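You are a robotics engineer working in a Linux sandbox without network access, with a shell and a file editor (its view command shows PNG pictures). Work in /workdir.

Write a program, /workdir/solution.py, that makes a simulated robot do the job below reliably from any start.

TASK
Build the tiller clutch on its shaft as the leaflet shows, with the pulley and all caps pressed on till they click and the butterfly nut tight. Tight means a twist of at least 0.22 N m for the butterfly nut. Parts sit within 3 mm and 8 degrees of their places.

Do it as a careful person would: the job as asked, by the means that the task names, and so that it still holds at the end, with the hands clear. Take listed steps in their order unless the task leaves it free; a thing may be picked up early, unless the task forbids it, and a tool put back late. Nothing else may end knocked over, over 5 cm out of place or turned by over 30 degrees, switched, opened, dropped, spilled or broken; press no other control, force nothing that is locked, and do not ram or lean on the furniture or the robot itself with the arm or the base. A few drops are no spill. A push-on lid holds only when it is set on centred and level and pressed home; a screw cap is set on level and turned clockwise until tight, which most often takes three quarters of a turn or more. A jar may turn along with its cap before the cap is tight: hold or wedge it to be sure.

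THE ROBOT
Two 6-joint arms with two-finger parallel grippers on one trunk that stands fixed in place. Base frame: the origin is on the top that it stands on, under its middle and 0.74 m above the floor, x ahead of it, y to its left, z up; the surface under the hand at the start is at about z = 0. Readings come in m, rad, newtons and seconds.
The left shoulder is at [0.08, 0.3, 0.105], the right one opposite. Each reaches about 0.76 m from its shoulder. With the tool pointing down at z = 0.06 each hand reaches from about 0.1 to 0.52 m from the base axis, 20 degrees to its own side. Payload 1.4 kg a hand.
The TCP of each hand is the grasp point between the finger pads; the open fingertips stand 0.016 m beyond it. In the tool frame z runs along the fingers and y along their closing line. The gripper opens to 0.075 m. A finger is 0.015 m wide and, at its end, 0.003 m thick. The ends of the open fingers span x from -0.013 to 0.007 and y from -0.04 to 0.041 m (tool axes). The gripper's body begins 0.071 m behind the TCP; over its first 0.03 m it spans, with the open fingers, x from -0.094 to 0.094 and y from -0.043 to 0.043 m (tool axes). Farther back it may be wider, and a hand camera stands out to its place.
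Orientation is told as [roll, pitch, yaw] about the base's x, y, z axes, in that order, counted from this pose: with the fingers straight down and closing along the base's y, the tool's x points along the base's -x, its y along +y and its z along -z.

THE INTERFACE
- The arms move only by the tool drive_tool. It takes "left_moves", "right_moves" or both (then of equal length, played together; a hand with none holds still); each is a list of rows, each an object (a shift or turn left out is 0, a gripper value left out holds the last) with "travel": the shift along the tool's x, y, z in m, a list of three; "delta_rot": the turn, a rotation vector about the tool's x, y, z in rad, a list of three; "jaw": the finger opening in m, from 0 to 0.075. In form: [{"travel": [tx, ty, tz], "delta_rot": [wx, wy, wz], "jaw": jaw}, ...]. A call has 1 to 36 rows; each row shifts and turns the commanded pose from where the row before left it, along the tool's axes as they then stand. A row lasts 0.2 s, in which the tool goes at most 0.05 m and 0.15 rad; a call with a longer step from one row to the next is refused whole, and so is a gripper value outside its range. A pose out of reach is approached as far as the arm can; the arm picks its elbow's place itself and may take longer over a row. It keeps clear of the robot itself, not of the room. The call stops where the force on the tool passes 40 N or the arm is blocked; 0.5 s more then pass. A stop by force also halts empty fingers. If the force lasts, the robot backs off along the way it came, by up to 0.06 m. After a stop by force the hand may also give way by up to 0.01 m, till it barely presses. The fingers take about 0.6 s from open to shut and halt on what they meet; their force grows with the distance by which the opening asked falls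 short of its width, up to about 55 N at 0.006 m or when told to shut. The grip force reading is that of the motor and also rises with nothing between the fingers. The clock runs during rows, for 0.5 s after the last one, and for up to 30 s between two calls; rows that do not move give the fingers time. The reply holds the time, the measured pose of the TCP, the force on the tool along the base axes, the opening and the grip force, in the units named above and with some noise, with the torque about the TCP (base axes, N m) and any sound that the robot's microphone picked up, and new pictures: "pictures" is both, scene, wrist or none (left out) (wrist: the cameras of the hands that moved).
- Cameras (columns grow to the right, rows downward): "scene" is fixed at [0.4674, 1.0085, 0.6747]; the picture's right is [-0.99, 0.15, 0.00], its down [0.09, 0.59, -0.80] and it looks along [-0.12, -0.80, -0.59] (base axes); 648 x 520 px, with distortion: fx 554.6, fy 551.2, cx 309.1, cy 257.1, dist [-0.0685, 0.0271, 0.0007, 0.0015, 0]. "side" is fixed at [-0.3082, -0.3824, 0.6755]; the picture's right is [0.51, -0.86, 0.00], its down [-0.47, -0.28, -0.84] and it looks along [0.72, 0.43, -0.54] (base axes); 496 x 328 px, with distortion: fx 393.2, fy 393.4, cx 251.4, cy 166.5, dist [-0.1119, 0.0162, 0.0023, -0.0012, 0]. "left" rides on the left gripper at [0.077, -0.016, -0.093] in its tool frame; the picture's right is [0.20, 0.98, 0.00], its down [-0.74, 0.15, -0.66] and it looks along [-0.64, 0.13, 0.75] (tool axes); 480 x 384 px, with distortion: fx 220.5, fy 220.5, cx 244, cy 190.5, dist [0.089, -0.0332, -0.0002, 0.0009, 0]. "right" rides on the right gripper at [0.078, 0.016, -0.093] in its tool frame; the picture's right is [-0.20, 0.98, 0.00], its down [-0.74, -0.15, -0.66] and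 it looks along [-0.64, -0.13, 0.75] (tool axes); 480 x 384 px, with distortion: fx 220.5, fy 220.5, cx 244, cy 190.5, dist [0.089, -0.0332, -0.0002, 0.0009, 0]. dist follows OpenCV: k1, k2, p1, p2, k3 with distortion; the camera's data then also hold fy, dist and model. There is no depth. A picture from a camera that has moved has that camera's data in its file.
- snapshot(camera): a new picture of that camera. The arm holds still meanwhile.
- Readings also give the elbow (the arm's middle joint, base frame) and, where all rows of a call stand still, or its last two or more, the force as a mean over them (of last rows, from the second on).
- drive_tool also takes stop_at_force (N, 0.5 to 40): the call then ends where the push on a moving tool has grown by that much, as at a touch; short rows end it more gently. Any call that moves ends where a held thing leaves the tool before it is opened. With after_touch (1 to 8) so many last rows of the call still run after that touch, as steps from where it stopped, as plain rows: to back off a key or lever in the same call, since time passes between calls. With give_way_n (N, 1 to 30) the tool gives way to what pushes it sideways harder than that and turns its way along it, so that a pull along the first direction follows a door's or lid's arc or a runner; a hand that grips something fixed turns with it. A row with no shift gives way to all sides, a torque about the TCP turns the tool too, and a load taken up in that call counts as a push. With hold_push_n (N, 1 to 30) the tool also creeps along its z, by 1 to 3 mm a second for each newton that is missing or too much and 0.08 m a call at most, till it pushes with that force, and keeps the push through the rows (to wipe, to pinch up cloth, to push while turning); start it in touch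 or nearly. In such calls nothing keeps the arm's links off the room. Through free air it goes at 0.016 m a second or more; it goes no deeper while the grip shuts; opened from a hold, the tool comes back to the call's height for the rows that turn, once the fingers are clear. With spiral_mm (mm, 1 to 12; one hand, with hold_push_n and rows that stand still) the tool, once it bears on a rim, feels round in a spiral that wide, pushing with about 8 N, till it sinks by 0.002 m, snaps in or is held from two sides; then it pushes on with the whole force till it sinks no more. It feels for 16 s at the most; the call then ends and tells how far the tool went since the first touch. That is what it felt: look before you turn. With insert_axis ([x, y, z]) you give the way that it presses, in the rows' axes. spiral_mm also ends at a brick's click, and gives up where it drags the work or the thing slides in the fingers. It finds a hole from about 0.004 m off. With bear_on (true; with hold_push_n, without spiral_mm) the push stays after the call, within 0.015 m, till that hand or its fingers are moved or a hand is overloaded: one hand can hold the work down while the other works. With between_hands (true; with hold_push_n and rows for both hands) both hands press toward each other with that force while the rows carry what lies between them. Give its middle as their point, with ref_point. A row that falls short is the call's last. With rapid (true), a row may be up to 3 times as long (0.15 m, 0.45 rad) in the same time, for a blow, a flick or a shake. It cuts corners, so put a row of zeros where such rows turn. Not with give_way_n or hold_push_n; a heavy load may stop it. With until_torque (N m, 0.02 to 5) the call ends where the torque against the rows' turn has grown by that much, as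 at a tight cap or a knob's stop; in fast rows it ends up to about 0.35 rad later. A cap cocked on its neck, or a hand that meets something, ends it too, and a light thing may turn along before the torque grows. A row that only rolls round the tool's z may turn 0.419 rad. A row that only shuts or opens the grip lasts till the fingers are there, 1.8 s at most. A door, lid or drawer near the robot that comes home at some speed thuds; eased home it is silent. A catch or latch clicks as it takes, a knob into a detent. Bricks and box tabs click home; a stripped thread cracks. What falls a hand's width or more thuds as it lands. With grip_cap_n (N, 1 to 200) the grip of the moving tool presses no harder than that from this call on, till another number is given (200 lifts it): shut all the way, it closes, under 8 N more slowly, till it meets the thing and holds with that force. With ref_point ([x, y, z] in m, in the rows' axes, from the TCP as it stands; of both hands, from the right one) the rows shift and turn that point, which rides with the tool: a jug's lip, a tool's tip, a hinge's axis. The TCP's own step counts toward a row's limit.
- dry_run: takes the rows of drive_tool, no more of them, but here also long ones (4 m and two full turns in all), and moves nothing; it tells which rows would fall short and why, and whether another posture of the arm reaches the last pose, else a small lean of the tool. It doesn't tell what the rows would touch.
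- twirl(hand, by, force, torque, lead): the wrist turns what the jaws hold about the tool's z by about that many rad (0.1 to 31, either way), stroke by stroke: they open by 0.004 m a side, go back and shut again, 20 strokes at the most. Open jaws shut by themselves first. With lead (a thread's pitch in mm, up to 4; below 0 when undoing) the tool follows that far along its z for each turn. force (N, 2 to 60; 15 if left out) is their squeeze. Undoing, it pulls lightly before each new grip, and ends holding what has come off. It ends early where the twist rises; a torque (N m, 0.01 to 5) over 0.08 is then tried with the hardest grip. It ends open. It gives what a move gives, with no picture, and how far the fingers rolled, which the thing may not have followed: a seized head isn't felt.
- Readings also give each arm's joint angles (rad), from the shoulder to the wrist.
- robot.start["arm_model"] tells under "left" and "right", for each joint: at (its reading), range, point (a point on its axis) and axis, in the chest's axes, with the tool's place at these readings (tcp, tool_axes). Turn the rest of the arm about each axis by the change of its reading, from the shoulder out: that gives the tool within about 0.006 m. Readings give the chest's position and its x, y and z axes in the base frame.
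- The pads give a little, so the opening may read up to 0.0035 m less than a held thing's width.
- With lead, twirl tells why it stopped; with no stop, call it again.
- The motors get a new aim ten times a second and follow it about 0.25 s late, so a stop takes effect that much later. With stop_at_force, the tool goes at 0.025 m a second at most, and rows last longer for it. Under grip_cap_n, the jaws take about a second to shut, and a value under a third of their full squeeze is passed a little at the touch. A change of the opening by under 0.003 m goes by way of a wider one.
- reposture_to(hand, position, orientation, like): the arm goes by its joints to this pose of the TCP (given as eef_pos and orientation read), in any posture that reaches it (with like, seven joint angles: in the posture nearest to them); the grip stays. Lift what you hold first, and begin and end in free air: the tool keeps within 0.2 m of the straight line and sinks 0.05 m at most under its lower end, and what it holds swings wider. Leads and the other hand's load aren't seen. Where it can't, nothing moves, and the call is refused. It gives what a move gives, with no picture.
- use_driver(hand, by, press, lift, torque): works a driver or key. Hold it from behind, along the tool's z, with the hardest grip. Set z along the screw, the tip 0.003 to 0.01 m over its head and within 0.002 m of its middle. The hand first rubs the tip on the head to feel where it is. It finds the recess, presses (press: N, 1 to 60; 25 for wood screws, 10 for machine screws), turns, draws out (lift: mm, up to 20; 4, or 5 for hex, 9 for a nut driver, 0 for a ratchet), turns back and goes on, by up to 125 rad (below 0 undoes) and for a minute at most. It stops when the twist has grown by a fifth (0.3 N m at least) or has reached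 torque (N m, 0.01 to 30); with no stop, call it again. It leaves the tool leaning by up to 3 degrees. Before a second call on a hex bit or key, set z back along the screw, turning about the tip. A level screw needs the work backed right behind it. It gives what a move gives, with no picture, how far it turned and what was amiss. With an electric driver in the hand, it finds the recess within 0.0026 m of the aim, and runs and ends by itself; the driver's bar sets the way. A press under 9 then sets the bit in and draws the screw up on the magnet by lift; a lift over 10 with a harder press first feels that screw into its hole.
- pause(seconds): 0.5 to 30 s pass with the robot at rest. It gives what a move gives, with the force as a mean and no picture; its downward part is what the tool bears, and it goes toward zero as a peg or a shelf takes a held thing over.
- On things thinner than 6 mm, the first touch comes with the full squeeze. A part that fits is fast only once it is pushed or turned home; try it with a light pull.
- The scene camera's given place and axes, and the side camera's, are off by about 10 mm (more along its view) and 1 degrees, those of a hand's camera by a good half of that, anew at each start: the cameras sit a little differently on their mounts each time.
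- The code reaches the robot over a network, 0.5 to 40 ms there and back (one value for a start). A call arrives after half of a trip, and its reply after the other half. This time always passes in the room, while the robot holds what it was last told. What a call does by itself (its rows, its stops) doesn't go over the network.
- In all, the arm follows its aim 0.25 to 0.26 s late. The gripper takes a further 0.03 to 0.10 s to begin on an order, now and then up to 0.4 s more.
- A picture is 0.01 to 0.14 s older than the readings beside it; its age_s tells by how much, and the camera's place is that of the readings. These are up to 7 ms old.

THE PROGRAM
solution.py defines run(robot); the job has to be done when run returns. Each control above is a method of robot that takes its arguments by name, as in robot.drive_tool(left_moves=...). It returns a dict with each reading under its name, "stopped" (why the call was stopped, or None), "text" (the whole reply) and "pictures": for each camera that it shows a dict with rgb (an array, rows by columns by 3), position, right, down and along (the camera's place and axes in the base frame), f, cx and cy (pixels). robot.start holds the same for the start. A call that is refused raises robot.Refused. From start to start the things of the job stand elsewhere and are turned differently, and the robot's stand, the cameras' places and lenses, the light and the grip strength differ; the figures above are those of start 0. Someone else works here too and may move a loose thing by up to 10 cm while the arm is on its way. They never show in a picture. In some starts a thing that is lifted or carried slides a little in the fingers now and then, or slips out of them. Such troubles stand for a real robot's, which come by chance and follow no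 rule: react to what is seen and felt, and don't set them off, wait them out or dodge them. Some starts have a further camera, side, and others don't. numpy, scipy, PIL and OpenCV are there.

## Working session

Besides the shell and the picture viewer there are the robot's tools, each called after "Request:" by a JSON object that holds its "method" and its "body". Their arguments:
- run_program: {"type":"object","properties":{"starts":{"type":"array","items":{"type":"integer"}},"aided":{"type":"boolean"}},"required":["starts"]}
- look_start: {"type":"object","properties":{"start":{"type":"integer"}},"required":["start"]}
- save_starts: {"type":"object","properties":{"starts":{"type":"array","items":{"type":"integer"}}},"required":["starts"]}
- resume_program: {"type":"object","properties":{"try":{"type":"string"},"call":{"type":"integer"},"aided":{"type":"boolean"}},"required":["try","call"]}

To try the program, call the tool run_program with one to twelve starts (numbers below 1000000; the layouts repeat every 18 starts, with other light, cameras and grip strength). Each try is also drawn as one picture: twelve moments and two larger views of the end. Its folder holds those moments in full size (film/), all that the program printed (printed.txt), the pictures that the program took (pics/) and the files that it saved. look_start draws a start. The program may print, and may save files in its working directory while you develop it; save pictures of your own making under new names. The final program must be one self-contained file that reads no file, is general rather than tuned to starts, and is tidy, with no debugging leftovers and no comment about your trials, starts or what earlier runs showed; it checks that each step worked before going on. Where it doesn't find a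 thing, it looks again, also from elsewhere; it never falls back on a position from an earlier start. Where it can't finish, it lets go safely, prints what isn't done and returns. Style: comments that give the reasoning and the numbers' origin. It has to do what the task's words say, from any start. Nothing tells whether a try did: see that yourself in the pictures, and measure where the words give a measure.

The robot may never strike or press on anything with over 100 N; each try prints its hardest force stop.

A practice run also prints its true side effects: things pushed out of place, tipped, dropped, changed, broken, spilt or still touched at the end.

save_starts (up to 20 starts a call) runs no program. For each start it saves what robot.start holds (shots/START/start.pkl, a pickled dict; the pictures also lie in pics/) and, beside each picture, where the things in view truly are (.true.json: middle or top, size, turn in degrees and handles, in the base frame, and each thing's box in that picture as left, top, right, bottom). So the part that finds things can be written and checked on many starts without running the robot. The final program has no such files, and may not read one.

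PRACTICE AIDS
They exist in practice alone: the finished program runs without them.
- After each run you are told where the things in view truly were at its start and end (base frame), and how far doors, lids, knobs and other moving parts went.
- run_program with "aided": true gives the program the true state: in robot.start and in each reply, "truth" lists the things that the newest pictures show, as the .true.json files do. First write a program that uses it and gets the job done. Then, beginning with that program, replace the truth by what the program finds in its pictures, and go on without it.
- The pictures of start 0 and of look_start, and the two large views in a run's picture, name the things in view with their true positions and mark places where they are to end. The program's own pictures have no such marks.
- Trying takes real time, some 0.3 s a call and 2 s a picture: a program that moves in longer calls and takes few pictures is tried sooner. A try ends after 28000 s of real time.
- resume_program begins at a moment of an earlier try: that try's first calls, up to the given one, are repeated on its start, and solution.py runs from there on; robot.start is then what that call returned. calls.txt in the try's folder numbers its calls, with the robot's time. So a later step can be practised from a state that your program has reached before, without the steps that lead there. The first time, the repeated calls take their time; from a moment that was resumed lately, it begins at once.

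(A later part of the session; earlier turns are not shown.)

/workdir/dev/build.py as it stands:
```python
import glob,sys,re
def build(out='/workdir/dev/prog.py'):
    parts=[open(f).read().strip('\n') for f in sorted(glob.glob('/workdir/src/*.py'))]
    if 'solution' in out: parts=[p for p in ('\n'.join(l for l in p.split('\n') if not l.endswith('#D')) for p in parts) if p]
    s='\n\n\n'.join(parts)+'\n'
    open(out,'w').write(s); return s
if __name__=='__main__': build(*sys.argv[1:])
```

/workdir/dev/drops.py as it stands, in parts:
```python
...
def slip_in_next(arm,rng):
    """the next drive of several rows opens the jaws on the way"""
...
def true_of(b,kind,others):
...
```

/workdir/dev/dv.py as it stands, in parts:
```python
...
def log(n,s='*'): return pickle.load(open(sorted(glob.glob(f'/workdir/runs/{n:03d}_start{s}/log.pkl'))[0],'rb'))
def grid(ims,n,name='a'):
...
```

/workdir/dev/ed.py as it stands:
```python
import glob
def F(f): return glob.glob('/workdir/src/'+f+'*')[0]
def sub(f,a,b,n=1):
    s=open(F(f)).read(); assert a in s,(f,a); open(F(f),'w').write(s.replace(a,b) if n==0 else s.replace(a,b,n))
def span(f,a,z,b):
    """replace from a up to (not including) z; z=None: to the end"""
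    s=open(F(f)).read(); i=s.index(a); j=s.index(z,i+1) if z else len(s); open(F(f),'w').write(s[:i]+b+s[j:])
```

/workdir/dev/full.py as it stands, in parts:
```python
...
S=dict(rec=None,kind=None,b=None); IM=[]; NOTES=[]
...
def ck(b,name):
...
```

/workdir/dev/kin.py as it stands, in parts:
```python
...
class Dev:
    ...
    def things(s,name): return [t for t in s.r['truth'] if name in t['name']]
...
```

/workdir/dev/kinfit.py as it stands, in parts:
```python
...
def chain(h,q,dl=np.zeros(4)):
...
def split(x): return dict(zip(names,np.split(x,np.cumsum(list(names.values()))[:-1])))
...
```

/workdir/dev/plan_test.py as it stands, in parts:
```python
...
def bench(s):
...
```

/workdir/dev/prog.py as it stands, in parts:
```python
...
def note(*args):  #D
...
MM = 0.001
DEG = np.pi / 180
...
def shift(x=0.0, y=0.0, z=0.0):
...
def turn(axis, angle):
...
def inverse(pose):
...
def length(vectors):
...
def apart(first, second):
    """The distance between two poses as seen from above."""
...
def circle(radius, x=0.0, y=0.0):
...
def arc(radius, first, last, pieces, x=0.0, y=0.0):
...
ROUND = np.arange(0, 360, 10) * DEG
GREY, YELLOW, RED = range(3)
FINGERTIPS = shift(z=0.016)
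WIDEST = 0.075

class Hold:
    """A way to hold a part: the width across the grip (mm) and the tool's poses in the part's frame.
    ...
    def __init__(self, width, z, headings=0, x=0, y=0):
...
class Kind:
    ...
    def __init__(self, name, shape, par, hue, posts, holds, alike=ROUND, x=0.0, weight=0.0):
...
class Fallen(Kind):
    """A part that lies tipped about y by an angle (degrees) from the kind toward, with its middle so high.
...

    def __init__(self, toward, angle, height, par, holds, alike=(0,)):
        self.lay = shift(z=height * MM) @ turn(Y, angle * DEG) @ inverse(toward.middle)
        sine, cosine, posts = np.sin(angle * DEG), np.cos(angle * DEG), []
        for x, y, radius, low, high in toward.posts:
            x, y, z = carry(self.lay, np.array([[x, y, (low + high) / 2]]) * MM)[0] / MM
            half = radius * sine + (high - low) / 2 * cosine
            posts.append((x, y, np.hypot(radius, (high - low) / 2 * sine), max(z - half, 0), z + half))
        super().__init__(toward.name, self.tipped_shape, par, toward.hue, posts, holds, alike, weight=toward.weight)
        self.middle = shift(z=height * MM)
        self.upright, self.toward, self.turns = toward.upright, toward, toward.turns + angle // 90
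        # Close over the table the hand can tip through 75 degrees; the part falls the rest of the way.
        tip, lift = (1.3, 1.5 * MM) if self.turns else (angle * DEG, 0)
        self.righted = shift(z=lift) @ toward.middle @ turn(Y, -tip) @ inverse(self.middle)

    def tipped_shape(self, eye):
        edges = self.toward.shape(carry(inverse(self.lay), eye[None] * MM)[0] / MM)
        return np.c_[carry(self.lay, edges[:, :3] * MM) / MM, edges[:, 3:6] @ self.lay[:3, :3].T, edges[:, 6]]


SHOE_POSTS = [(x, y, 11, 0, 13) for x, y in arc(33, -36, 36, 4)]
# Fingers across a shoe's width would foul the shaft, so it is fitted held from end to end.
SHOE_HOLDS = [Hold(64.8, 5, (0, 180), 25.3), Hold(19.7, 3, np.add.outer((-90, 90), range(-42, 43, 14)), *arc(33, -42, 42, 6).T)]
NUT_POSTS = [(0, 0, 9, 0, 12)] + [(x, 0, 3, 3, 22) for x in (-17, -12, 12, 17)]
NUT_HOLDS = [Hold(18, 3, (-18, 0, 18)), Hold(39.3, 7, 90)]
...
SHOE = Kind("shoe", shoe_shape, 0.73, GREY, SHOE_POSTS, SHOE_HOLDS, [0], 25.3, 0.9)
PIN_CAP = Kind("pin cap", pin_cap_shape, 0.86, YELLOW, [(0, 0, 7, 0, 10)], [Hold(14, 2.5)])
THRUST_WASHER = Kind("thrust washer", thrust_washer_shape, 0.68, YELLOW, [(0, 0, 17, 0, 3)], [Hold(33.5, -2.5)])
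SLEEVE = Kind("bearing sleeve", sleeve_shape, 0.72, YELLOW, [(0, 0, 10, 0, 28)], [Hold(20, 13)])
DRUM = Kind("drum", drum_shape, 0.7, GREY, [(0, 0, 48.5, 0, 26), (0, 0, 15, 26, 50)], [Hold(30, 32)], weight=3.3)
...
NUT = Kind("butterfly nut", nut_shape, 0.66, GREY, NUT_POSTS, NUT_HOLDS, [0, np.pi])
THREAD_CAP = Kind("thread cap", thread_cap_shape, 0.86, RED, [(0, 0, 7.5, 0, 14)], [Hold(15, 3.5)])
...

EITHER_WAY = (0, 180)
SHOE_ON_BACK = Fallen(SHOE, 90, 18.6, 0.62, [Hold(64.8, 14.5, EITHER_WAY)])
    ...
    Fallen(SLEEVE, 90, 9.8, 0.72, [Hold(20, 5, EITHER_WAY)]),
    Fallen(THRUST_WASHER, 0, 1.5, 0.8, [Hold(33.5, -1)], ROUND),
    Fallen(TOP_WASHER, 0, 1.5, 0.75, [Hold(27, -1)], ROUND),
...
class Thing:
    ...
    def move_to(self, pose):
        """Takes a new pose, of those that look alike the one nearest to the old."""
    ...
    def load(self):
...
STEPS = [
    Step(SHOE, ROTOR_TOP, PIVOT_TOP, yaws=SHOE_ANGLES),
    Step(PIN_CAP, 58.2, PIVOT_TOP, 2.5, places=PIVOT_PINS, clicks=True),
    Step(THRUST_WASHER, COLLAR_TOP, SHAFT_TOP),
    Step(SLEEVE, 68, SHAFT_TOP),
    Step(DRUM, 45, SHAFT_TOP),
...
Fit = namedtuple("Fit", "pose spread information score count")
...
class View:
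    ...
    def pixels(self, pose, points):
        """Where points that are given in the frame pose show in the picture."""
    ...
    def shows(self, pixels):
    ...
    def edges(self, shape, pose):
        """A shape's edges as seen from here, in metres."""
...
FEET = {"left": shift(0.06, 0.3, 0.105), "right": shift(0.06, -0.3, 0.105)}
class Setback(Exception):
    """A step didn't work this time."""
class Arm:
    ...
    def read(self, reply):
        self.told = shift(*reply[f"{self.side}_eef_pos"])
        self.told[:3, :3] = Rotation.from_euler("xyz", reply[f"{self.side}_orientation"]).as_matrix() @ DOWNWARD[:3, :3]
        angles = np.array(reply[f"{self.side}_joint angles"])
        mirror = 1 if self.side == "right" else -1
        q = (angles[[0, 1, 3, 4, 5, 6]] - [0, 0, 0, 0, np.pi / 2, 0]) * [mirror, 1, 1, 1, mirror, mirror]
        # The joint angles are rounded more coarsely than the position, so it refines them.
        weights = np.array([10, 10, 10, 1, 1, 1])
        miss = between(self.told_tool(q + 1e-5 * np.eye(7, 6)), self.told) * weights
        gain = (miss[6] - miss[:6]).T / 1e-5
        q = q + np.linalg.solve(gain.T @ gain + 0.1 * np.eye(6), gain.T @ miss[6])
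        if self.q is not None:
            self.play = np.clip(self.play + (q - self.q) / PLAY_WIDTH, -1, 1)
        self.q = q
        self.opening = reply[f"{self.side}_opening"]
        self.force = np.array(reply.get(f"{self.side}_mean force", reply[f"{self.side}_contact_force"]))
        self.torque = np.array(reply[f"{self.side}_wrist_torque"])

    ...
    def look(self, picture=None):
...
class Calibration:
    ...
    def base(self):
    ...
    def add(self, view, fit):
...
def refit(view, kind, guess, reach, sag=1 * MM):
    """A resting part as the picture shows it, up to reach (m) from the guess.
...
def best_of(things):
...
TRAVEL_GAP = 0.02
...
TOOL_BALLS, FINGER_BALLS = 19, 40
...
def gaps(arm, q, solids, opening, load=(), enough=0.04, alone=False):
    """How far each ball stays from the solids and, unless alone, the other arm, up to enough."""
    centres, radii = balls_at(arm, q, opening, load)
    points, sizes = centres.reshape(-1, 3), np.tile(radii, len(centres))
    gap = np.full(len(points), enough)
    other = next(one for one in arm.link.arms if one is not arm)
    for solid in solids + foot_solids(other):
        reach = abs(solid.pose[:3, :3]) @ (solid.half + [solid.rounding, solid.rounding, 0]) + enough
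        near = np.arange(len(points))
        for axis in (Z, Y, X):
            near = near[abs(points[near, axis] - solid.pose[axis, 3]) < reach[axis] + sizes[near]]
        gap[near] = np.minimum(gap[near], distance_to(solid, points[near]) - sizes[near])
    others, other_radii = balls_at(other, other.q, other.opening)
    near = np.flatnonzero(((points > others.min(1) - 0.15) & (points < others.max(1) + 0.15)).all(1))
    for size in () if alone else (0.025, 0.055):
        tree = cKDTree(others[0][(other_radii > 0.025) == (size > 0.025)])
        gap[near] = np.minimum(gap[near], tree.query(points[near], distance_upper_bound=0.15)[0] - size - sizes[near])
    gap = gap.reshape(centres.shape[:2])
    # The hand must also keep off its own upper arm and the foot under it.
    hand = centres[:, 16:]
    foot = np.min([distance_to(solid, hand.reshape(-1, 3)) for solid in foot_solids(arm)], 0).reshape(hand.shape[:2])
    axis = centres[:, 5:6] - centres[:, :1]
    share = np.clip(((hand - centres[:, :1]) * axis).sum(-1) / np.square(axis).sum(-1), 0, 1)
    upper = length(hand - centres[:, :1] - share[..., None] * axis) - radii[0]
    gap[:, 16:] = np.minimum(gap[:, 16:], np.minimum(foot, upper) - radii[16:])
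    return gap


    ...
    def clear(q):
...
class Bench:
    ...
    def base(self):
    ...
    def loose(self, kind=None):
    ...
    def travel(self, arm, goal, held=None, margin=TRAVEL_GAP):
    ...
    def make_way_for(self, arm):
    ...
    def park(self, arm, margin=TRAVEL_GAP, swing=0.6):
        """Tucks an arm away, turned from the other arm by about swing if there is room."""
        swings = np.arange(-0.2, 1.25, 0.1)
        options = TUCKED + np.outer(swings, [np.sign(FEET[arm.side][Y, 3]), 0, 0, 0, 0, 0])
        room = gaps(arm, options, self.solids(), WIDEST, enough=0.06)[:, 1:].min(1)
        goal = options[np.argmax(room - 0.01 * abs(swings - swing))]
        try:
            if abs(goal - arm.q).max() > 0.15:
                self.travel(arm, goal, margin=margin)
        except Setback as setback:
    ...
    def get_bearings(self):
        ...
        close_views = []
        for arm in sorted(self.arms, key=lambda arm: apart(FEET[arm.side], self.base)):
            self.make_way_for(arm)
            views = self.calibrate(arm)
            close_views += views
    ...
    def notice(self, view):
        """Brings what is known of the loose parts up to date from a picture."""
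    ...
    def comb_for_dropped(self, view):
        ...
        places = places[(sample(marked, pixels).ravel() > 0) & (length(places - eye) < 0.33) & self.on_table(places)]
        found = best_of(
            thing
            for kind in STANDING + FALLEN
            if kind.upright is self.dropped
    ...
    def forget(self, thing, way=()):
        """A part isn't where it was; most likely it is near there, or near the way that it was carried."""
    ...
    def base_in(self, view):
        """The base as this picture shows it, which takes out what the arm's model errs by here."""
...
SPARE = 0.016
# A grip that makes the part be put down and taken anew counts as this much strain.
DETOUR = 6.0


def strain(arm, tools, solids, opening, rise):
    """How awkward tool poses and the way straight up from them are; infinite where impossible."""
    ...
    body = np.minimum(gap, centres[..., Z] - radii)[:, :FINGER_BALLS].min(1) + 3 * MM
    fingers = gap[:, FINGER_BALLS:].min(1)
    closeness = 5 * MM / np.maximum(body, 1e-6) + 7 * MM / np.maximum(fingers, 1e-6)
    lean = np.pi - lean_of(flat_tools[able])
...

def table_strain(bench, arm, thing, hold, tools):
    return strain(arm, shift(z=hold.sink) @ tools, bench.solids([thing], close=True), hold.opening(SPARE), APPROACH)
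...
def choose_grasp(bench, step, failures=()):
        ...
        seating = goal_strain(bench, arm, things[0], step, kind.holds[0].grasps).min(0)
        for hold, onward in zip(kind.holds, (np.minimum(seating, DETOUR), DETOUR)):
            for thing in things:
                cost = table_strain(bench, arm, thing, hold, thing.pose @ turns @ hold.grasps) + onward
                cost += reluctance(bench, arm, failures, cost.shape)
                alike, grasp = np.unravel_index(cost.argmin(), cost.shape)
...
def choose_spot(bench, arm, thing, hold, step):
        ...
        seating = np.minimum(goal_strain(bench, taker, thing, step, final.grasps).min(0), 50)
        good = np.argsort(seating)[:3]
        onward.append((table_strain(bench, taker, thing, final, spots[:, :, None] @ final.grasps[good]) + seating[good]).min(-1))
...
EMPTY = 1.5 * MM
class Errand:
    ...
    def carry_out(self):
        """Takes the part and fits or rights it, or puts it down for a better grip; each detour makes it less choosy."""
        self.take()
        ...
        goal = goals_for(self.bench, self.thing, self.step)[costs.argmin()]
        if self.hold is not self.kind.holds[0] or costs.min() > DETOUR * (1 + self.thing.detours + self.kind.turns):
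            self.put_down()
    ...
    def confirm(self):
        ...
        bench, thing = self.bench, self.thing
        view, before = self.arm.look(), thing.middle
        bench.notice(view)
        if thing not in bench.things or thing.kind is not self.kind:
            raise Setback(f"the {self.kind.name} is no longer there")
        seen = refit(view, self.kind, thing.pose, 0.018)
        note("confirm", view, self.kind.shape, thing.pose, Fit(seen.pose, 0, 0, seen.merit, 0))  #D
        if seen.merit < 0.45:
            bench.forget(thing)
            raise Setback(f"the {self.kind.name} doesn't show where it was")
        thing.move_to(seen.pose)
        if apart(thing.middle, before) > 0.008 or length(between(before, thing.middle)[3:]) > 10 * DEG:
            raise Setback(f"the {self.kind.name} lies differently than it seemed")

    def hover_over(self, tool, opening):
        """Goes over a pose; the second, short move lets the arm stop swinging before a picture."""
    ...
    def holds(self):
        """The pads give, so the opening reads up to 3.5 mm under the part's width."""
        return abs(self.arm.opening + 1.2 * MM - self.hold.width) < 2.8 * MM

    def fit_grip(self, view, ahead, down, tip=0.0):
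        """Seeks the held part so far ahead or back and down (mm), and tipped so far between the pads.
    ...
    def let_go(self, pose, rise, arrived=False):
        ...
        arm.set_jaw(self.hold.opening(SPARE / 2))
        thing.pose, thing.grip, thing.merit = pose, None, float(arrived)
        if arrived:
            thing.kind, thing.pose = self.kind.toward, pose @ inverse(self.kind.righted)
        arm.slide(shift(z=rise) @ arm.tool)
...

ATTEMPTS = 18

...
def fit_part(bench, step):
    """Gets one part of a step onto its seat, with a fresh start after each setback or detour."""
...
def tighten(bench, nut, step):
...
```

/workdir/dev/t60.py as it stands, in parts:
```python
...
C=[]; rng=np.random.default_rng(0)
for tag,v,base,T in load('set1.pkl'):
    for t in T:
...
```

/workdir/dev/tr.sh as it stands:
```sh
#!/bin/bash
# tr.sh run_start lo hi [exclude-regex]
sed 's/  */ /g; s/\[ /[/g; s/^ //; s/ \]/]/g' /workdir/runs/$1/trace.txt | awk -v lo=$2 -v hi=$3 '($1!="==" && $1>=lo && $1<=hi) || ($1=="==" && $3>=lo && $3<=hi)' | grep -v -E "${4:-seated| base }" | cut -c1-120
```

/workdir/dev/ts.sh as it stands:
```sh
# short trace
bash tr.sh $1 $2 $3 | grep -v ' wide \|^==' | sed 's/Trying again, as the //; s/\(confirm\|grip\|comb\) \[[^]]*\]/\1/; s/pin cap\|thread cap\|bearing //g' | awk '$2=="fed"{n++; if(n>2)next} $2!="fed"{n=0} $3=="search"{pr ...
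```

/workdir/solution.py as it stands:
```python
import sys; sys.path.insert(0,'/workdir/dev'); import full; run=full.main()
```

```bash
cd /workdir/dev && python3 - <<'E'
from ed import *
# shoulder ball
sub('60','''    gap = gap.reshape(centres.shape[:2])
''','''    gap = gap.reshape(centres.shape[:2])
    # The shoulder stays where it is, whatever is near it.
    gap[:, 0] = enough
''')
sub('70',"enough=0.06)[:, 1:].min(1)","enough=0.06).min(1)")
sub('70','''        for arm in sorted(self.arms, key=lambda arm: apart(FEET[arm.side], self.base)):
            self.make_way_for(arm)
''','''        # An arm that is shut in gets a second turn, when the leaflet's place is known more closely.
        for arm in 2 * sorted(self.arms, key=lambda arm: apart(FEET[arm.side], self.base)):
            if arm in self.workers:
                continue
            self.make_way_for(arm)
''')
# heel
sub('27','''FINGERTIPS = shift(z=0.016)
''','''FINGERTIPS, FINGER_HEELS = shift(z=0.016), shift(-0.098, 0, -0.05)
''')
sub('80','''    fingers = gap[:, FINGER_BALLS:].min(1)
''','''    body = np.minimum(body, (flat_tools[able] @ FINGER_HEELS)[:, Z, 3])
    fingers = gap[:, FINGER_BALLS:].min(1)
''')
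# detours
sub('80','''# A grip that makes the part be put down and taken anew counts as this much strain.
DETOUR = 6.0

''','''
''')
sub('80','''def table_strain(''','''def detour_strain(thing):
    """What it counts to put a part down and take it anew; more if that hasn't helped, or it is to be tipped anyway."""
    return 6.0 * (1 + thing.detours + bool(thing.kind.turns))


def table_strain(''')
sub('80','''        for hold, onward in zip(kind.holds, (np.minimum(seating, DETOUR), DETOUR)):
            for thing in things:
''','''        for thing in things:
            for hold, onward in zip(kind.holds, (np.minimum(seating, detour_strain(thing)), detour_strain(thing))):
''')
sub('80',"np.argsort(seating)[:3]","np.argsort(seating)[: 9 if thing.kind.turns else 3]")
sub('85',"costs.min() > DETOUR * (1 + self.thing.detours + self.kind.turns)","costs.min() > 1.5 * detour_strain(self.thing)")
sub('85',''', or puts it down for a better grip; each detour makes it less choosy."""''',''', or puts it down for a better grip."""''')
span('85','''        """The pads give, so''','    def fit_grip','''        """The pads give, so the opening reads up to 3.5 mm under the part's width. For a detour any grip will do."""
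        least = self.hold.width - 4 * MM if self.hold is self.kind.holds[0] else EMPTY
        return least < self.arm.opening < self.hold.width + 1.6 * MM

''')
sub('85',"thing.kind, thing.pose = self.kind.toward, pose @ inverse(self.kind.righted)","thing.kind, thing.pose, thing.detours = self.kind.toward, pose @ inverse(self.kind.righted), 0")
sub('85',"thing.pose, thing.grip, thing.merit = pose, None, float(arrived)","thing.pose, thing.grip = pose, None")
span('85','        view, before = self.arm.look(), thing.middle','        if apart(thing.middle, before)','''        view, before = self.arm.look(), thing.middle
        seen = refit(view, self.kind, thing.pose, 0.018)
        note("confirm", view, self.kind.shape, thing.pose, Fit(seen.pose, 0, 0, seen.merit, 0))  #D
        # What is known of the part stands unless this picture plainly speaks for something else.
        thing.merit = seen.merit + 0.08 - length((view.pose - before)[:3, 3])
        if seen.merit > 0.45:
            thing.move_to(seen.pose)
        bench.notice(view)
        if thing not in bench.things or thing.kind is not self.kind:
            raise Setback(f"the {self.kind.name} is no longer there")
        if refit(view, self.kind, thing.pose, 2 * MM).merit < 0.45:
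            bench.forget(thing)
            raise Setback(f"the {self.kind.name} doesn't show where it was")
''')
sub('27',"Hold(19.7, 3, np.add","Hold(22, 3, np.add")
sub('27','''    def __init__(self, toward, angle, height, par, holds, alike=(0,)):''','''    def __init__(self, toward, angle, height, par, holds, alike=(0,), tip=75):''')
span('27','        tip, lift = (1.3,','    def tipped_shape','''        lift = 1.5 * MM if self.turns else 0
        self.righted = shift(z=lift) @ toward.middle @ turn(Y, -min(tip, angle) * DEG) @ inverse(self.middle)

''')
sub('27',"the hand can tip through 75 degrees;","the hand can tip through 75 degrees at most;")
span('27','EITHER_WAY = ','    Fallen(THRUST_WASHER, 0','''EITHER_WAY, CROSSWISE, ANY_WAY = (0, 180), (-90, 90), range(0, 360, 30)
SHOE_ON_BACK = Fallen(SHOE, 90, 18.6, 0.62, [Hold(64.8, 14.5, EITHER_WAY), Hold(14, 5, CROSSWISE)], tip=60)
PIN_CAP_ON_SIDE = Fallen(PIN_CAP, 90, 6.9, 0.9, [Hold(14, 3, EITHER_WAY), Hold(16, 3, ANY_WAY)], tip=63)
THREAD_CAP_ON_SIDE = Fallen(THREAD_CAP, 90, 7.4, 0.9, [Hold(15, 3, EITHER_WAY), Hold(19, 3, ANY_WAY)], tip=69)
FALLEN = [
    SHOE_ON_BACK,
    PIN_CAP_ON_SIDE,
    THREAD_CAP_ON_SIDE,
    Fallen(SHOE_ON_BACK, 90, 6.5, 0.73, [Hold(64.8, 3, EITHER_WAY), across_shoe(180, 25.3)]),
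    Fallen(PIN_CAP_ON_SIDE, 90, 4.7, 0.86, [Hold(14, 1.5, EITHER_WAY)], ROUND),
    Fallen(THREAD_CAP_ON_SIDE, 90, 6.8, 0.86, [Hold(15, 3, EITHER_WAY)], ROUND),
    Fallen(SLEEVE, 90, 9.8, 0.72, [Hold(20, 5, EITHER_WAY), Hold(32, 5, ANY_WAY)], [0, np.pi]),
''')
span('27','SHOE_POSTS = ','NUT_POSTS','''def across_shoe(angle, x):
    """The holds across the width of a shoe whose arc has its centre at x and its middle at this angle."""
    return Hold(22, 3, np.add.outer((angle - 90, angle + 90), range(-42, 43, 14)), *arc(33, angle - 42, angle + 42, 6, x).T)


SHOE_POSTS = [(x, y, 11, 0, 13) for x, y in arc(33, -36, 36, 4)]
# Fingers across a shoe's width would foul the shaft, so it is fitted held from end to end.
SHOE_HOLDS = [Hold(64.8, 5, (0, 180), 25.3), across_shoe(0, 0)]
''')
# comb: explain away what is known
sub('70','''        found = best_of(
            thing
''','''        # The edges of what is known to be there must not count for it.
        view = copy(view)
        view.clear, shown = view.clear.copy(), self.base_in(view) @ inverse(self.base)
        for shape, pose in [(base_shape, self.base)] + [(thing.kind.shape, thing.pose) for thing in self.things]:
            for pixel in view.pixels(shown @ pose, view.edges(shape, pose)[:, :3]):
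                cv2.circle(view.clear, np.int32(np.round(pixel)).tolist(), 2, 0, -1)
        found = best_of(
            thing
''')
sub('90','ATTEMPTS = 18','ATTEMPTS = 24')
E
cat > chaos.py <<'E'
from drops import *
def quiet(*a): print(S['rec'].n,'!',*a,file=S['f'],flush=True)
def body(b,p=1.,only=None):
    rng=np.random.default_rng(int(b.base[0,3]*1e6)); travel=Bench.travel; todo=[]; prog.print=quiet
    def t(self,arm,goal,held=None,margin=TRAVEL_GAP):
        if held and todo: todo.pop(); slip_in_next(arm,rng)
        try: travel(self,arm,goal,held,margin)
        except Setback as e:
            if 'emul' in str(e):
                x=true_of(self,held.kind.upright,[t for t in self.things if t is not held]); s=x and f"r{round(length(x['centre'][:2]-b.base[:2,3])*1000)} z{round(x['centre'][2]*1000)} t{x['tilt']}"
                quiet('DROPPED',s,x and x['centre']); print(S['rec'].n,held.kind.name,s,end=' ')
            raise
        finally: self.link.__dict__.pop('call',0)
    Bench.travel=t
    try:
        for step in STEPS:
            for _ in step.seats:
                todo[:]=[1]*(rng.random()<p and (not only or step.kind in only)); ck(b,step.kind.name); n=S['rec'].n
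                try: part=fit_part(b,step); print('ok',S['rec'].n-n,end='; ')
                except Setback as e:
                    quiet('GAVE UP',e); print('FAIL',str(e)[:8],S['rec'].n,end='; ')
                    if step.kind in (DRUM,NUT): return
                    for th in b.loose(step.kind): th.kind=copy(th.kind); th.kind.upright=None; b.things.remove(th)
                    break
                if step.kind is NUT: S['kind']=NUT.name; tighten(b,part,step)
        print('clicks',b.link.clicks)
    finally: Bench.travel=travel; prog.print=say
E
sed -i 's/ th.kind=copy(th.kind); th.kind.upright=None;//' chaos.py; python3 build.py; echo "import sys; sys.path.insert(0,'/workdir/dev'); import chaos; run=chaos.main(body=chaos.body)" > ../solution.py
```

```text
(no output)
```

Request:
{"method": "run_program", "body": {"starts": [102,1,4,5,10], "aided": true}}

```text
start 102: the program ran to its end; ended at 3592 s after 1781 calls; force stops 0; side effects: none; picture: runs/048_start102/film.png
truly, at the start (base frame, m): clutch shoe middle [0.428, -0.103, 0.007], turned 24.0 degrees; clutch shoe middle [0.274, -0.03, 0.007], turned -119.0 degrees; clutch shoe middle [0.078, 0.09, 0.007], turned 76.0 degrees; thrust washer middle [0.234, 0.184, 0.023], turned 12.0 degrees; bearing sleeve middle [0.475, 0.139, 0.014], turned -176.0 degrees; clutch drum middle [0.567, 0.158, 0.025], turned 107.0 degrees; top washer middle [0.289, 0.196, 0.023], turned 12.0 degrees; pin cap middle [0.462, 0.198, 0.005], turned -16.0 degrees; pin cap middle [0.341, -0.057, 0.005], turned 52.0 degrees; pin cap middle [0.016, -0.078, 0.005], turned -130.0 degrees; belt pulley middle [0.683, 0.231, 0.009], turned -111.0 degrees; butterfly nut middle [0.497, -0.067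, 0.011], turned 121.0 degrees; thread cap middle [0.741, 0.003, 0.007], turned -30.0 degrees; clutch leaflet middle [0.378, 0.375, 0.133], turned -2.0 degrees; washer peg board middle [0.262, 0.19, 0.014], turned 12.0 degrees
truly, at the end (base frame, m): clutch shoe middle [0.417, 0.031, 0.052], turned -55.0 degrees; clutch shoe middle [0.412, 0.082, 0.052], turned 65.0 degrees; clutch shoe middle [0.371, 0.052, 0.052], turned -175.0 degrees; thrust washer middle [0.339, 0.185, 0.016], turned 174.0 degrees; bearing sleeve middle [0.4, 0.055, 0.08], turned 72.0 degrees; clutch drum middle [0.598, 0.013, 0.028], turned 116.0 degrees; top washer middle [0.289, 0.196, 0.023], turned 12.0 degrees; pin cap middle [0.4, 0.022, 0.063], turned 92.0 degrees; pin cap middle [0.371, 0.072, 0.063], turned -95.0 degrees; belt pulley middle [0.683, 0.231, 0.009], turned -111.0 degrees; butterfly nut middle [0.497, -0.067, 0.011], turned 121.0 degrees; thread cap middle [0.741, 0.003, 0.007], turned -30.0 degrees; washer peg board middle [0.262, 0.19, 0.014], turned 12.0 degrees; clutch leaflet middle [0.378, 0.375, 0.133], turned -2.0 degrees
58 shoe r116 z7 t180 ok 60; 123 shoe r156 z7 t0 ok 88; 211 shoe r141 z7 t0 ok 43; 250 pin cap r33 z63 t0 ok 35; 285 pin cap r33 z63 t0 ok 136; 426 pin cap r344 z7 t90 FAIL no pin c 1021; 1033 thrust washer r142 z16 t90 FAIL no thrus 1536; 1549 bearing sleeve r136 z10 t90 ok 70; 1620 drum r205 z28 t144 FAIL no drum  1781;

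start 1: the program ran to its end; ended at 2335 s after 1205 calls; force stops 0; side effects: none; picture: runs/048_start1/film.png
truly, at the start (base frame, m): clutch shoe middle [0.375, 0.142, 0.007], turned -49.0 degrees; clutch shoe middle [0.138, -0.01, 0.007], turned 151.0 degrees; clutch shoe middle [0.089, -0.118, 0.007], turned 13.0 degrees; thrust washer middle [0.147, 0.075, 0.023], turned 0.0 degrees; bearing sleeve middle [0.742, 0.019, 0.014], turned 156.0 degrees; clutch drum middle [0.572, -0.158, 0.025], turned 153.0 degrees; top washer middle [0.203, 0.076, 0.023], turned 0.0 degrees; pin cap middle [0.521, 0.125, 0.005], turned -118.0 degrees; pin cap middle [0.079, 0.1, 0.005], turned -161.0 degrees; pin cap middle [0.226, 0.02, 0.005], turned -106.0 degrees; belt pulley middle [0.455, -0.099, 0.009], turned 109.0 degrees; butterfly nut middle [0.333, -0.113, 0.011], turned -77.0 degrees; thread cap middle [0.635, 0.156, 0.007], turned 98.0 degrees; clutch leaflet middle [0.386, 0.331, 0.133], turned -6.0 degrees; washer peg board middle [0.175, 0.076, 0.014], turned 0.0 degrees
truly, at the end (base frame, m): clutch shoe middle [0.412, 0.032, 0.052], turned 65.0 degrees; clutch shoe middle [0.371, 0.002, 0.052], turned -175.0 degrees; thrust washer middle [0.4, 0.005, 0.068], turned 128.0 degrees; bearing sleeve middle [0.4, 0.005, 0.083], turned 98.0 degrees; clutch drum middle [0.4, 0.005, 0.071], turned 151.0 degrees; top washer middle [0.4, 0.005, 0.099], turned -180.0 degrees; pin cap middle [0.42, 0.225, 0.007], turned 162.0 degrees; belt pulley middle [0.4, 0.005, 0.081], turned 75.0 degrees; butterfly nut middle [0.373, -0.199, 0.009], turned 105.0 degrees; thread cap middle [0.635, 0.156, 0.007], turned 98.0 degrees; washer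 peg board middle [0.173, 0.076, 0.014], turned 1.0 degrees; clutch leaflet middle [0.386, 0.331, 0.133], turned -6.0 degrees
65 shoe r114 z7 t0 ok 32; 97 shoe r114 z7 t0 ok 75; 205 shoe r281 z7 t0 ok 69; 241 pin cap r166 z5 t0 ok 34; 276 pin cap r222 z7 t90 ok 56; FAIL the pin  630; 643 thrust washer r82 z7 t159 ok 119; 805 bearing sleeve r267 z10 t90 ok 123; 888 drum r227 z25 t0 ok 55; 939 pulley r176 z9 t0 ok 49; 988 top washer r175 z2 t180 ok 54; 1042 butterfly nut r205 z9 t90 FAIL no butte 1205;

start 4: the program ran to its end; ended at 7764 s after 4832 calls; force stops 0; side effects: none; picture: runs/048_start4/film.png
truly, at the start (base frame, m): clutch shoe middle [0.284, 0.216, 0.007], turned 61.0 degrees; clutch shoe middle [0.144, 0.291, 0.007], turned 177.0 degrees; clutch shoe middle [0.341, 0.36, 0.007], turned 178.0 degrees; thrust washer middle [0.399, 0.248, 0.023], turned -94.0 degrees; bearing sleeve middle [0.223, 0.157, 0.014], turned -23.0 degrees; clutch drum middle [0.327, -0.175, 0.025], turned -142.0 degrees; top washer middle [0.395, 0.193, 0.023], turned -94.0 degrees; pin cap middle [0.385, 0.353, 0.005], turned 172.0 degrees; pin cap middle [0.468, 0.221, 0.005], turned -34.0 degrees; pin cap middle [0.381, -0.058, 0.005], turned -39.0 degrees; belt pulley middle [0.389, -0.35, 0.009], turned -102.0 degrees; butterfly nut middle [0.188, -0.102, 0.011], turned -80.0 degrees; thread cap middle [0.216, -0.324, 0.007], turned -164.0 degrees; washer peg board middle [0.397, 0.22, 0.014], turned -94.0 degrees; clutch leaflet middle [0.609, 0.08, 0.133], turned -92.0 degrees
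truly, at the end (base frame, m): 
67 shoe r138 z7 t180 ok 54; 116 shoe r427 z7 t0 ok 143; 266 shoe r250 z15 t90 ok 101; 360 pin cap r129 z5 t180 ok 36; 396 pin cap r129 z5 t180 ok 38; 434 pin cap r254 z7 t90 FAIL the pin  668; 682 thrust washer r68 z12 t180 ok 159; 839 bearing sleeve r421 z10 t90 ok 199; 1040 drum r158 z25 t0 ok 45; 1085 pulley r159 z9 t180 FAIL the pull 4456; 4470 top washer None ok 45; 4519 butterfly nut None FAIL no butte 4832;

start 5: the program ran to its end; ended at 6216 s after 3668 calls; force stops 0; side effects: none; picture: runs/048_start5/film.png
truly, at the start (base frame, m): clutch shoe middle [0.217, -0.166, 0.007], turned 25.0 degrees; clutch shoe middle [0.334, 0.085, 0.007], turned 13.0 degrees; clutch shoe middle [0.311, -0.067, 0.007], turned -156.0 degrees; thrust washer middle [0.46, -0.072, 0.023], turned -78.0 degrees; bearing sleeve middle [0.39, -0.36, 0.014], turned 20.0 degrees; clutch drum middle [0.222, -0.355, 0.025], turned 92.0 degrees; top washer middle [0.472, -0.127, 0.023], turned -78.0 degrees; pin cap middle [0.402, -0.067, 0.005], turned -4.0 degrees; pin cap middle [0.148, -0.016, 0.005], turned -89.0 degrees; belt pulley middle [0.477, -0.26, 0.009], turned 85.0 degrees; butterfly nut middle [0.538, -0.422, 0.011], turned 8.0 degrees; washer peg board middle [0.466, -0.1, 0.014], turned -78.0 degrees; clutch leaflet middle [0.631, -0.106, 0.133], turned -88.0 degrees
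truly, at the end (base frame, m): clutch shoe middle [0.352, -0.171, 0.052], turned 95.0 degrees; clutch shoe middle [0.382, -0.212, 0.052], turned -25.0 degrees; clutch shoe middle [0.331, -0.217, 0.052], turned -145.0 degrees; thrust washer middle [0.431, -0.15, 0.009], turned -72.0 degrees; bearing sleeve middle [0.355, -0.2, 0.08], turned 135.0 degrees; clutch drum middle [0.355, -0.199, 0.07], turned 106.0 degrees; top washer middle [0.355, -0.2, 0.096], turned -147.0 degrees; belt pulley middle [0.222, -0.043, 0.009], turned 18.0 degrees; butterfly nut middle [0.355, -0.2, 0.108], turned -152.0 degrees; thread cap middle [0.355, -0.2, 0.122], turned 6.0 degrees; washer peg board middle [0.465, -0.1, 0.014], turned -77.0 degrees; clutch leaflet middle [0.631, -0.106, 0.133], turned -88.0 degrees
69 shoe r138 z7 t0 ok 46; 171 shoe r151 z7 t0 ok 113; 233 shoe r272 z7 t0 ok 132; 358 pin cap r128 z7 t90 ok 35; 395 pin cap r97 z5 t180 ok 94; 509 pin cap r175 z5 t180 ok 115; 602 thrust washer r94 z9 t154 FAIL no thrus 853; 865 bearing sleeve r109 z14 t0 ok 38; 904 drum r176 z25 t0 ok 42; 946 pulley r126 z9 t180 FAIL the pull 3411; 3428 top washer r109 z2 t0 ok 50; 3473 butterfly nut r287 z11 t0 ok 49; 3618 thread cap r305 z7 t0 ok 63; clicks 4

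start 10: the program ran to its end; ended at 2555 s after 1295 calls; force stops 0; side effects: none; picture: runs/048_start10/film.png
truly, at the start (base frame, m): clutch shoe middle [0.225, 0.02, 0.007], turned -59.0 degrees; clutch shoe middle [0.545, 0.079, 0.007], turned 150.0 degrees; clutch shoe middle [0.475, -0.134, 0.007], turned 13.0 degrees; thrust washer middle [0.448, 0.007, 0.023], turned -93.0 degrees; bearing sleeve middle [0.164, -0.256, 0.014], turned 19.0 degrees; clutch drum middle [0.338, -0.374, 0.025], turned 65.0 degrees; top washer middle [0.445, -0.049, 0.023], turned -93.0 degrees; pin cap middle [0.353, -0.089, 0.005], turned -59.0 degrees; pin cap middle [0.535, -0.155, 0.005], turned 80.0 degrees; pin cap middle [0.502, -0.042, 0.005], turned -17.0 degrees; belt pulley middle [0.19, -0.414, 0.009], turned 74.0 degrees; butterfly nut middle [0.492, -0.307, 0.011], turned 156.0 degrees; clutch leaflet middle [0.668, -0.197, 0.133], turned -92.0 degrees; washer peg board middle [0.446, -0.021, 0.014], turned -93.0 degrees
truly, at the end (base frame, m): clutch shoe middle [0.114, -0.361, 0.007], turned -87.0 degrees; clutch shoe middle [0.352, -0.171, 0.052], turned 95.0 degrees; clutch shoe middle [0.51, -0.217, 0.015], turned 119.0 degrees; thrust washer middle [0.355, -0.2, 0.068], turned 176.0 degrees; bearing sleeve middle [0.355, -0.2, 0.083], turned 19.0 degrees; clutch drum middle [0.376, -0.223, 0.095], turned 95.0 degrees; top washer middle [0.445, -0.049, 0.023], turned -93.0 degrees; pin cap middle [0.402, -0.202, 0.015], turned -1.0 degrees; pin cap middle [0.322, -0.2, 0.063], turned 75.0 degrees; pin cap middle [0.371, -0.229, 0.063], turned -48.0 degrees; belt pulley middle [0.19, -0.414, 0.009], turned 74.0 degrees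; butterfly nut middle [0.492, -0.307, 0.011], turned 156.0 degrees; washer peg board middle [0.446, -0.021, 0.014], turned -93.0 degrees; clutch leaflet middle [0.668, -0.197, 0.133], turned -92.0 degrees
63 shoe r189 z15 t90 ok 38; 100 shoe r287 z7 t0 FAIL the shoe 217; 229 pin cap r50 z15 t180 ok 35; 266 pin cap r145 z5 t0 ok 41; FAIL the pin  932; 944 thrust washer r227 z23 t0 ok 42; 986 bearing sleeve r288 z10 t90 ok 154; 1140 drum r34 z94 t50 FAIL no drum  1295;
```

```bash
cd /workdir/dev; bash ts.sh 048_start102 420 470 | cut -c1-900; bash ts.sh 048_start1 315 420 | cut -c1-1800; bash ts.sh 048_start4 430 500 | cut -c1-1200;  bash ts.sh 048_start5 940 1075 | cut -c1-900; bash ts.sh 048_start10 98 150 | cut -c1-1200
```

```text
421 closed [1.2 -0.2 1.1] 0.0129 T[413 85 63] y-40 t0;423 grip 0.88 T[412 85 108] y-40 t0;426 ! DROPPED r344 z7 t90 [0.108, 0.241, 0.007];426 ! Trying again, as emulated slip.;s s s s s s s s s s s s s s 
s s s s s s s s s s s s 361 plan  left F1 inf 1.2 [0.42 0.23] ;361 ! Looking again, as no hand gets at the  where it seems to lie.;s s s s 375 plan  left F1 inf 1.2 [0.42 0.22] ;375 ! Looking again, as no hand gets at the  where it seems to lie.;s 378 plan  left F1 inf 1.2 [0.42 0.23] ;378 ! Looking again, as no hand gets at the  where it seems to lie.;s 381 plan  left F1 inf 1.2 [0.42 0.23] ;381 ! Looking again, as no hand gets at the  where it seems to lie.;s 384 plan  left F1 inf 1.2 [0.42 0.22] ;384 ! Looking again, as no hand gets at the  where it seems to lie.;s 387 plan  left F1 inf 1.2 [0.42 0.22] ;387 ! Looking again, as no hand gets at the  where it seems to lie.;s 390 plan  left F1 inf 1.2 [0.42 0.22] ;390 ! Looking again, as no hand gets at the  where it seems to lie.;s s s s s s s s s 
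431 grip 0.61 T[430 23 47] y18 t180;434 ! DROPPED r254 z7 t90 [0.496, -0.115, 0.007];434 ! Trying again, as emulated slip.;s s s 445 plan  left F1 inf 1.2 [0.49 -0.12] ;445 ! Looking again, as no hand gets at the  where it seems to lie.;s s s 454 plan  right F1 22.3 0.8 [0.49 -0.12] ;459 confirm 0.66 T[496 -115 7] y9 t90;459 !  lies differently than it seemed.;460 plan  right F1 23.0 0.6 [0.5 -0.12] ;464 confirm 0.84 T[496 -115 7] y9 t90;464 !  needs another grip than it seemed.;465 plan  left F1 inf 1.2 [0.5 -0.12] ;465 ! Looking again, as no hand gets at the  where it seems to lie.;s s s 475 plan  left F1 inf 1.2 [0.49 -0.12] ;475 ! Looking again, as no hand gets at the  where it seems to lie.;s s s 484 plan  left F1 inf 1.2 [0.49 -0.12] ;484 ! Looking again, as no hand gets at the  where it seems to lie.;s s s 493 plan  left inf 1.2 [0.5 -0.12] ;493 ! Looking again, as no hand gets at the  where it seems to lie.;s s s 
941 closed [1.2 -0.5 -0.2] 0.0546 T[478 -260 9] y85 t0;943 grip 0.82 T[477 -260 48] y85 t1;946 ! DROPPED r126 z9 t180 [0.473, -0.232, 0.009];946 ! Trying again, as emulated slip.;s s 953 comb 0.97 T[473 -232 9] y63 t180;953 plan pulley right 4.0 0.3 [0.47 -0.23] ;957 confirm 0.99 T[473 -232 9] y63 t180;961 closed [-0.4 0.1 1.] 0.0549 T[473 -232 9] y63 t180;963 grip 0.47 T[468 -233 49] y63 t179;966 grip 0.52 T[354 -200 152] y53 t180;971 fed [-0.6 -0.4 23.2] [-1. -0.7 7.6] T[353 -201 104] y54 t179;975 fed [0.6 0.5 0.2] [1. -0.5 5.5] T[355 -200 80] y53 t180;
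100 ! DROPPED r287 z7 t0 [0.114, -0.361, 0.007];100 ! Trying again, as emulated slip.;s s s 111 comb 0.8 T[352 -170 52] y95 t0;111 plan shoe right F0 14.4 0.4 [0.52 -0.27] ;115 confirm 0.97 T[530 -262 15] y116 t90;115 ! shoe lies differently than it seemed.;116 plan shoe right F0 15.6 0.4 [0.53 -0.26] ;120 confirm 0.67 T[530 -262 15] y116 t90;123 closed [-10.3 -1. -8.] 0.0 T[527 -246 15] y-62 t90;126 ! fingers didn't get the shoe.;s s s s s s s s 
```

```bash
cd /workdir/dev && cat > slips2.py <<'E'
from harness import *
# real slip-outs: opening collapses while the jaw command stays 0
for d in sorted(glob.glob('/workdir/runs/0[34]*/log.pkl')):
    if d.split('/')[3]<'036': continue
    L=pickle.load(open(d,'rb')); H={}; out=[]
    for i,r in enumerate(L):
        for s in FEET:
            if s+'_opening' not in r: continue
            rows=r['args'].get(s+'_moves'); o=r[s+'_opening']
            if rows and any(w.get('jaw',0)>0 for w in rows): H.pop(s,0); continue
            if rows and s not in H and .008<o<.07 and r.get('truth'):
                t=min(r['truth'],key=lambda t:length(np.array(t['centre'])-r[s+'_eef_pos'])); H[s]=(r['clock'],t['name'],r['n'])
            elif s in H and o<.002:
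                c,name,n=H.pop(s); p=np.array(r[s+'_eef_pos'])
                out.append(f"{r['n']}(+{r['n']-n},{r['clock']-c:.0f}s) {name[-6:]} z{p[2]*1000:.0f}")
    print(d.split('/')[3].replace('_start','/'),*out,end=' | ' if out else ' ')
E
timeout 560 python3 slips2.py
```

```text
036/54 037/54 038/54 040/66 041/66 042/72 042/73 042/75 042/76 042/80 042/82 042/83 042/85 042/86 042/87 042/88 042/89 043/76 119(+3,6s) h shoe z166 728(+59,79s) h shoe z55 758(+3,5s) h shoe z131 | 044/1 044/10 044/13 044/2 044/3 044/7 81(+1,2s) h shoe z70 | 045/13 77(+1,2s) h shoe z72 | 045/2 045/3 045/7 96(+1,2s) h shoe z71 | 045/86 045/88 66(+1,2s) h shoe z75 488(+3,4s) ad cap z175 592(+65,95s) ad cap z118 | 047/102 047/107 75(+1,2s) h shoe z68 88(+3,4s) h shoe z188 | 047/108 047/109 048/1 048/10 048/102 048/4 048/5 80(+3,4s) h shoe z110 190(+3,10s) h shoe z66 279(+3,7s) h shoe z66 413(+6,15s) in cap z70 1676(+1,2s) pulley z63 1708(+3,4s) pulley z119 2811(+3,4s) pulley z163 | 
```

```bash
cd /workdir/dev && timeout 500 python3 mkset.py set2.pkl 048 && cat > t64.py <<'E'
from mkset import *
import itertools
want={'pu0':('belt pulley',0,5),'pu180':('belt pulley',170,181),'nut':('butterfly nut',20,181),'wash':('thrust washer',10,170),'shoe':('clutch shoe',8,172)}
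C={k:[] for k in want}
for tag,v,base,T in itertools.chain(load('set1.pkl'),load('set2.pkl')):
    for t in T:
        c=np.array(t['centre'])
        for k,(n,lo,hi) in want.items():
            if t['name']==n and lo<=t['tilt']<=hi and c[2]<.03 and length(c-v.pose[:3,3])<(.3 if k[0]!='p' else .19) and v.shows(v.pixels(shift(*c),np.r_[np.eye(3),-np.eye(3)]*.012)).all() and len(C[k])<60: C[k].append((tag,v,t,base))
pickle.dump(C,open('odd.pkl','wb')); ims=[]
for k,L in C.items():
    print(k,len(L))
    L.sort(key=lambda c:length(c[2]['centre']-c[1].pose[:3,3])); n={'pu0':4,'pu180':4,'nut':8,'wash':8,'shoe':0}[k]
    for tag,v,t,_ in L[::max(1,len(L)//(n+1))][:n]:
        u=v.pixels(shift(*t['centre']),np.r_[np.eye(3),-np.eye(3)]*(.03 if k[0]=='p' else .022)); c=u.mean(0); s=-np.ptp(u,axis=0).max()*1.25/150
        im=cv2.warpAffine(v.rgb,np.array([[s,0,c[0]-s*75],[0,s,c[1]-s*75]]),(150,150),flags=cv2.INTER_CUBIC|cv2.WARP_INVERSE_MAP)
        cv2.putText(im,f"{tag[1:]} t{t['tilt']}",(1,10),0,.38,(255,0,0)); ims.append(im)
grid(ims,8)
E
timeout 70 python3 t64.py
```

```text
1706
pu0 16
pu180 33
nut 8
wash 60
shoe 60
```

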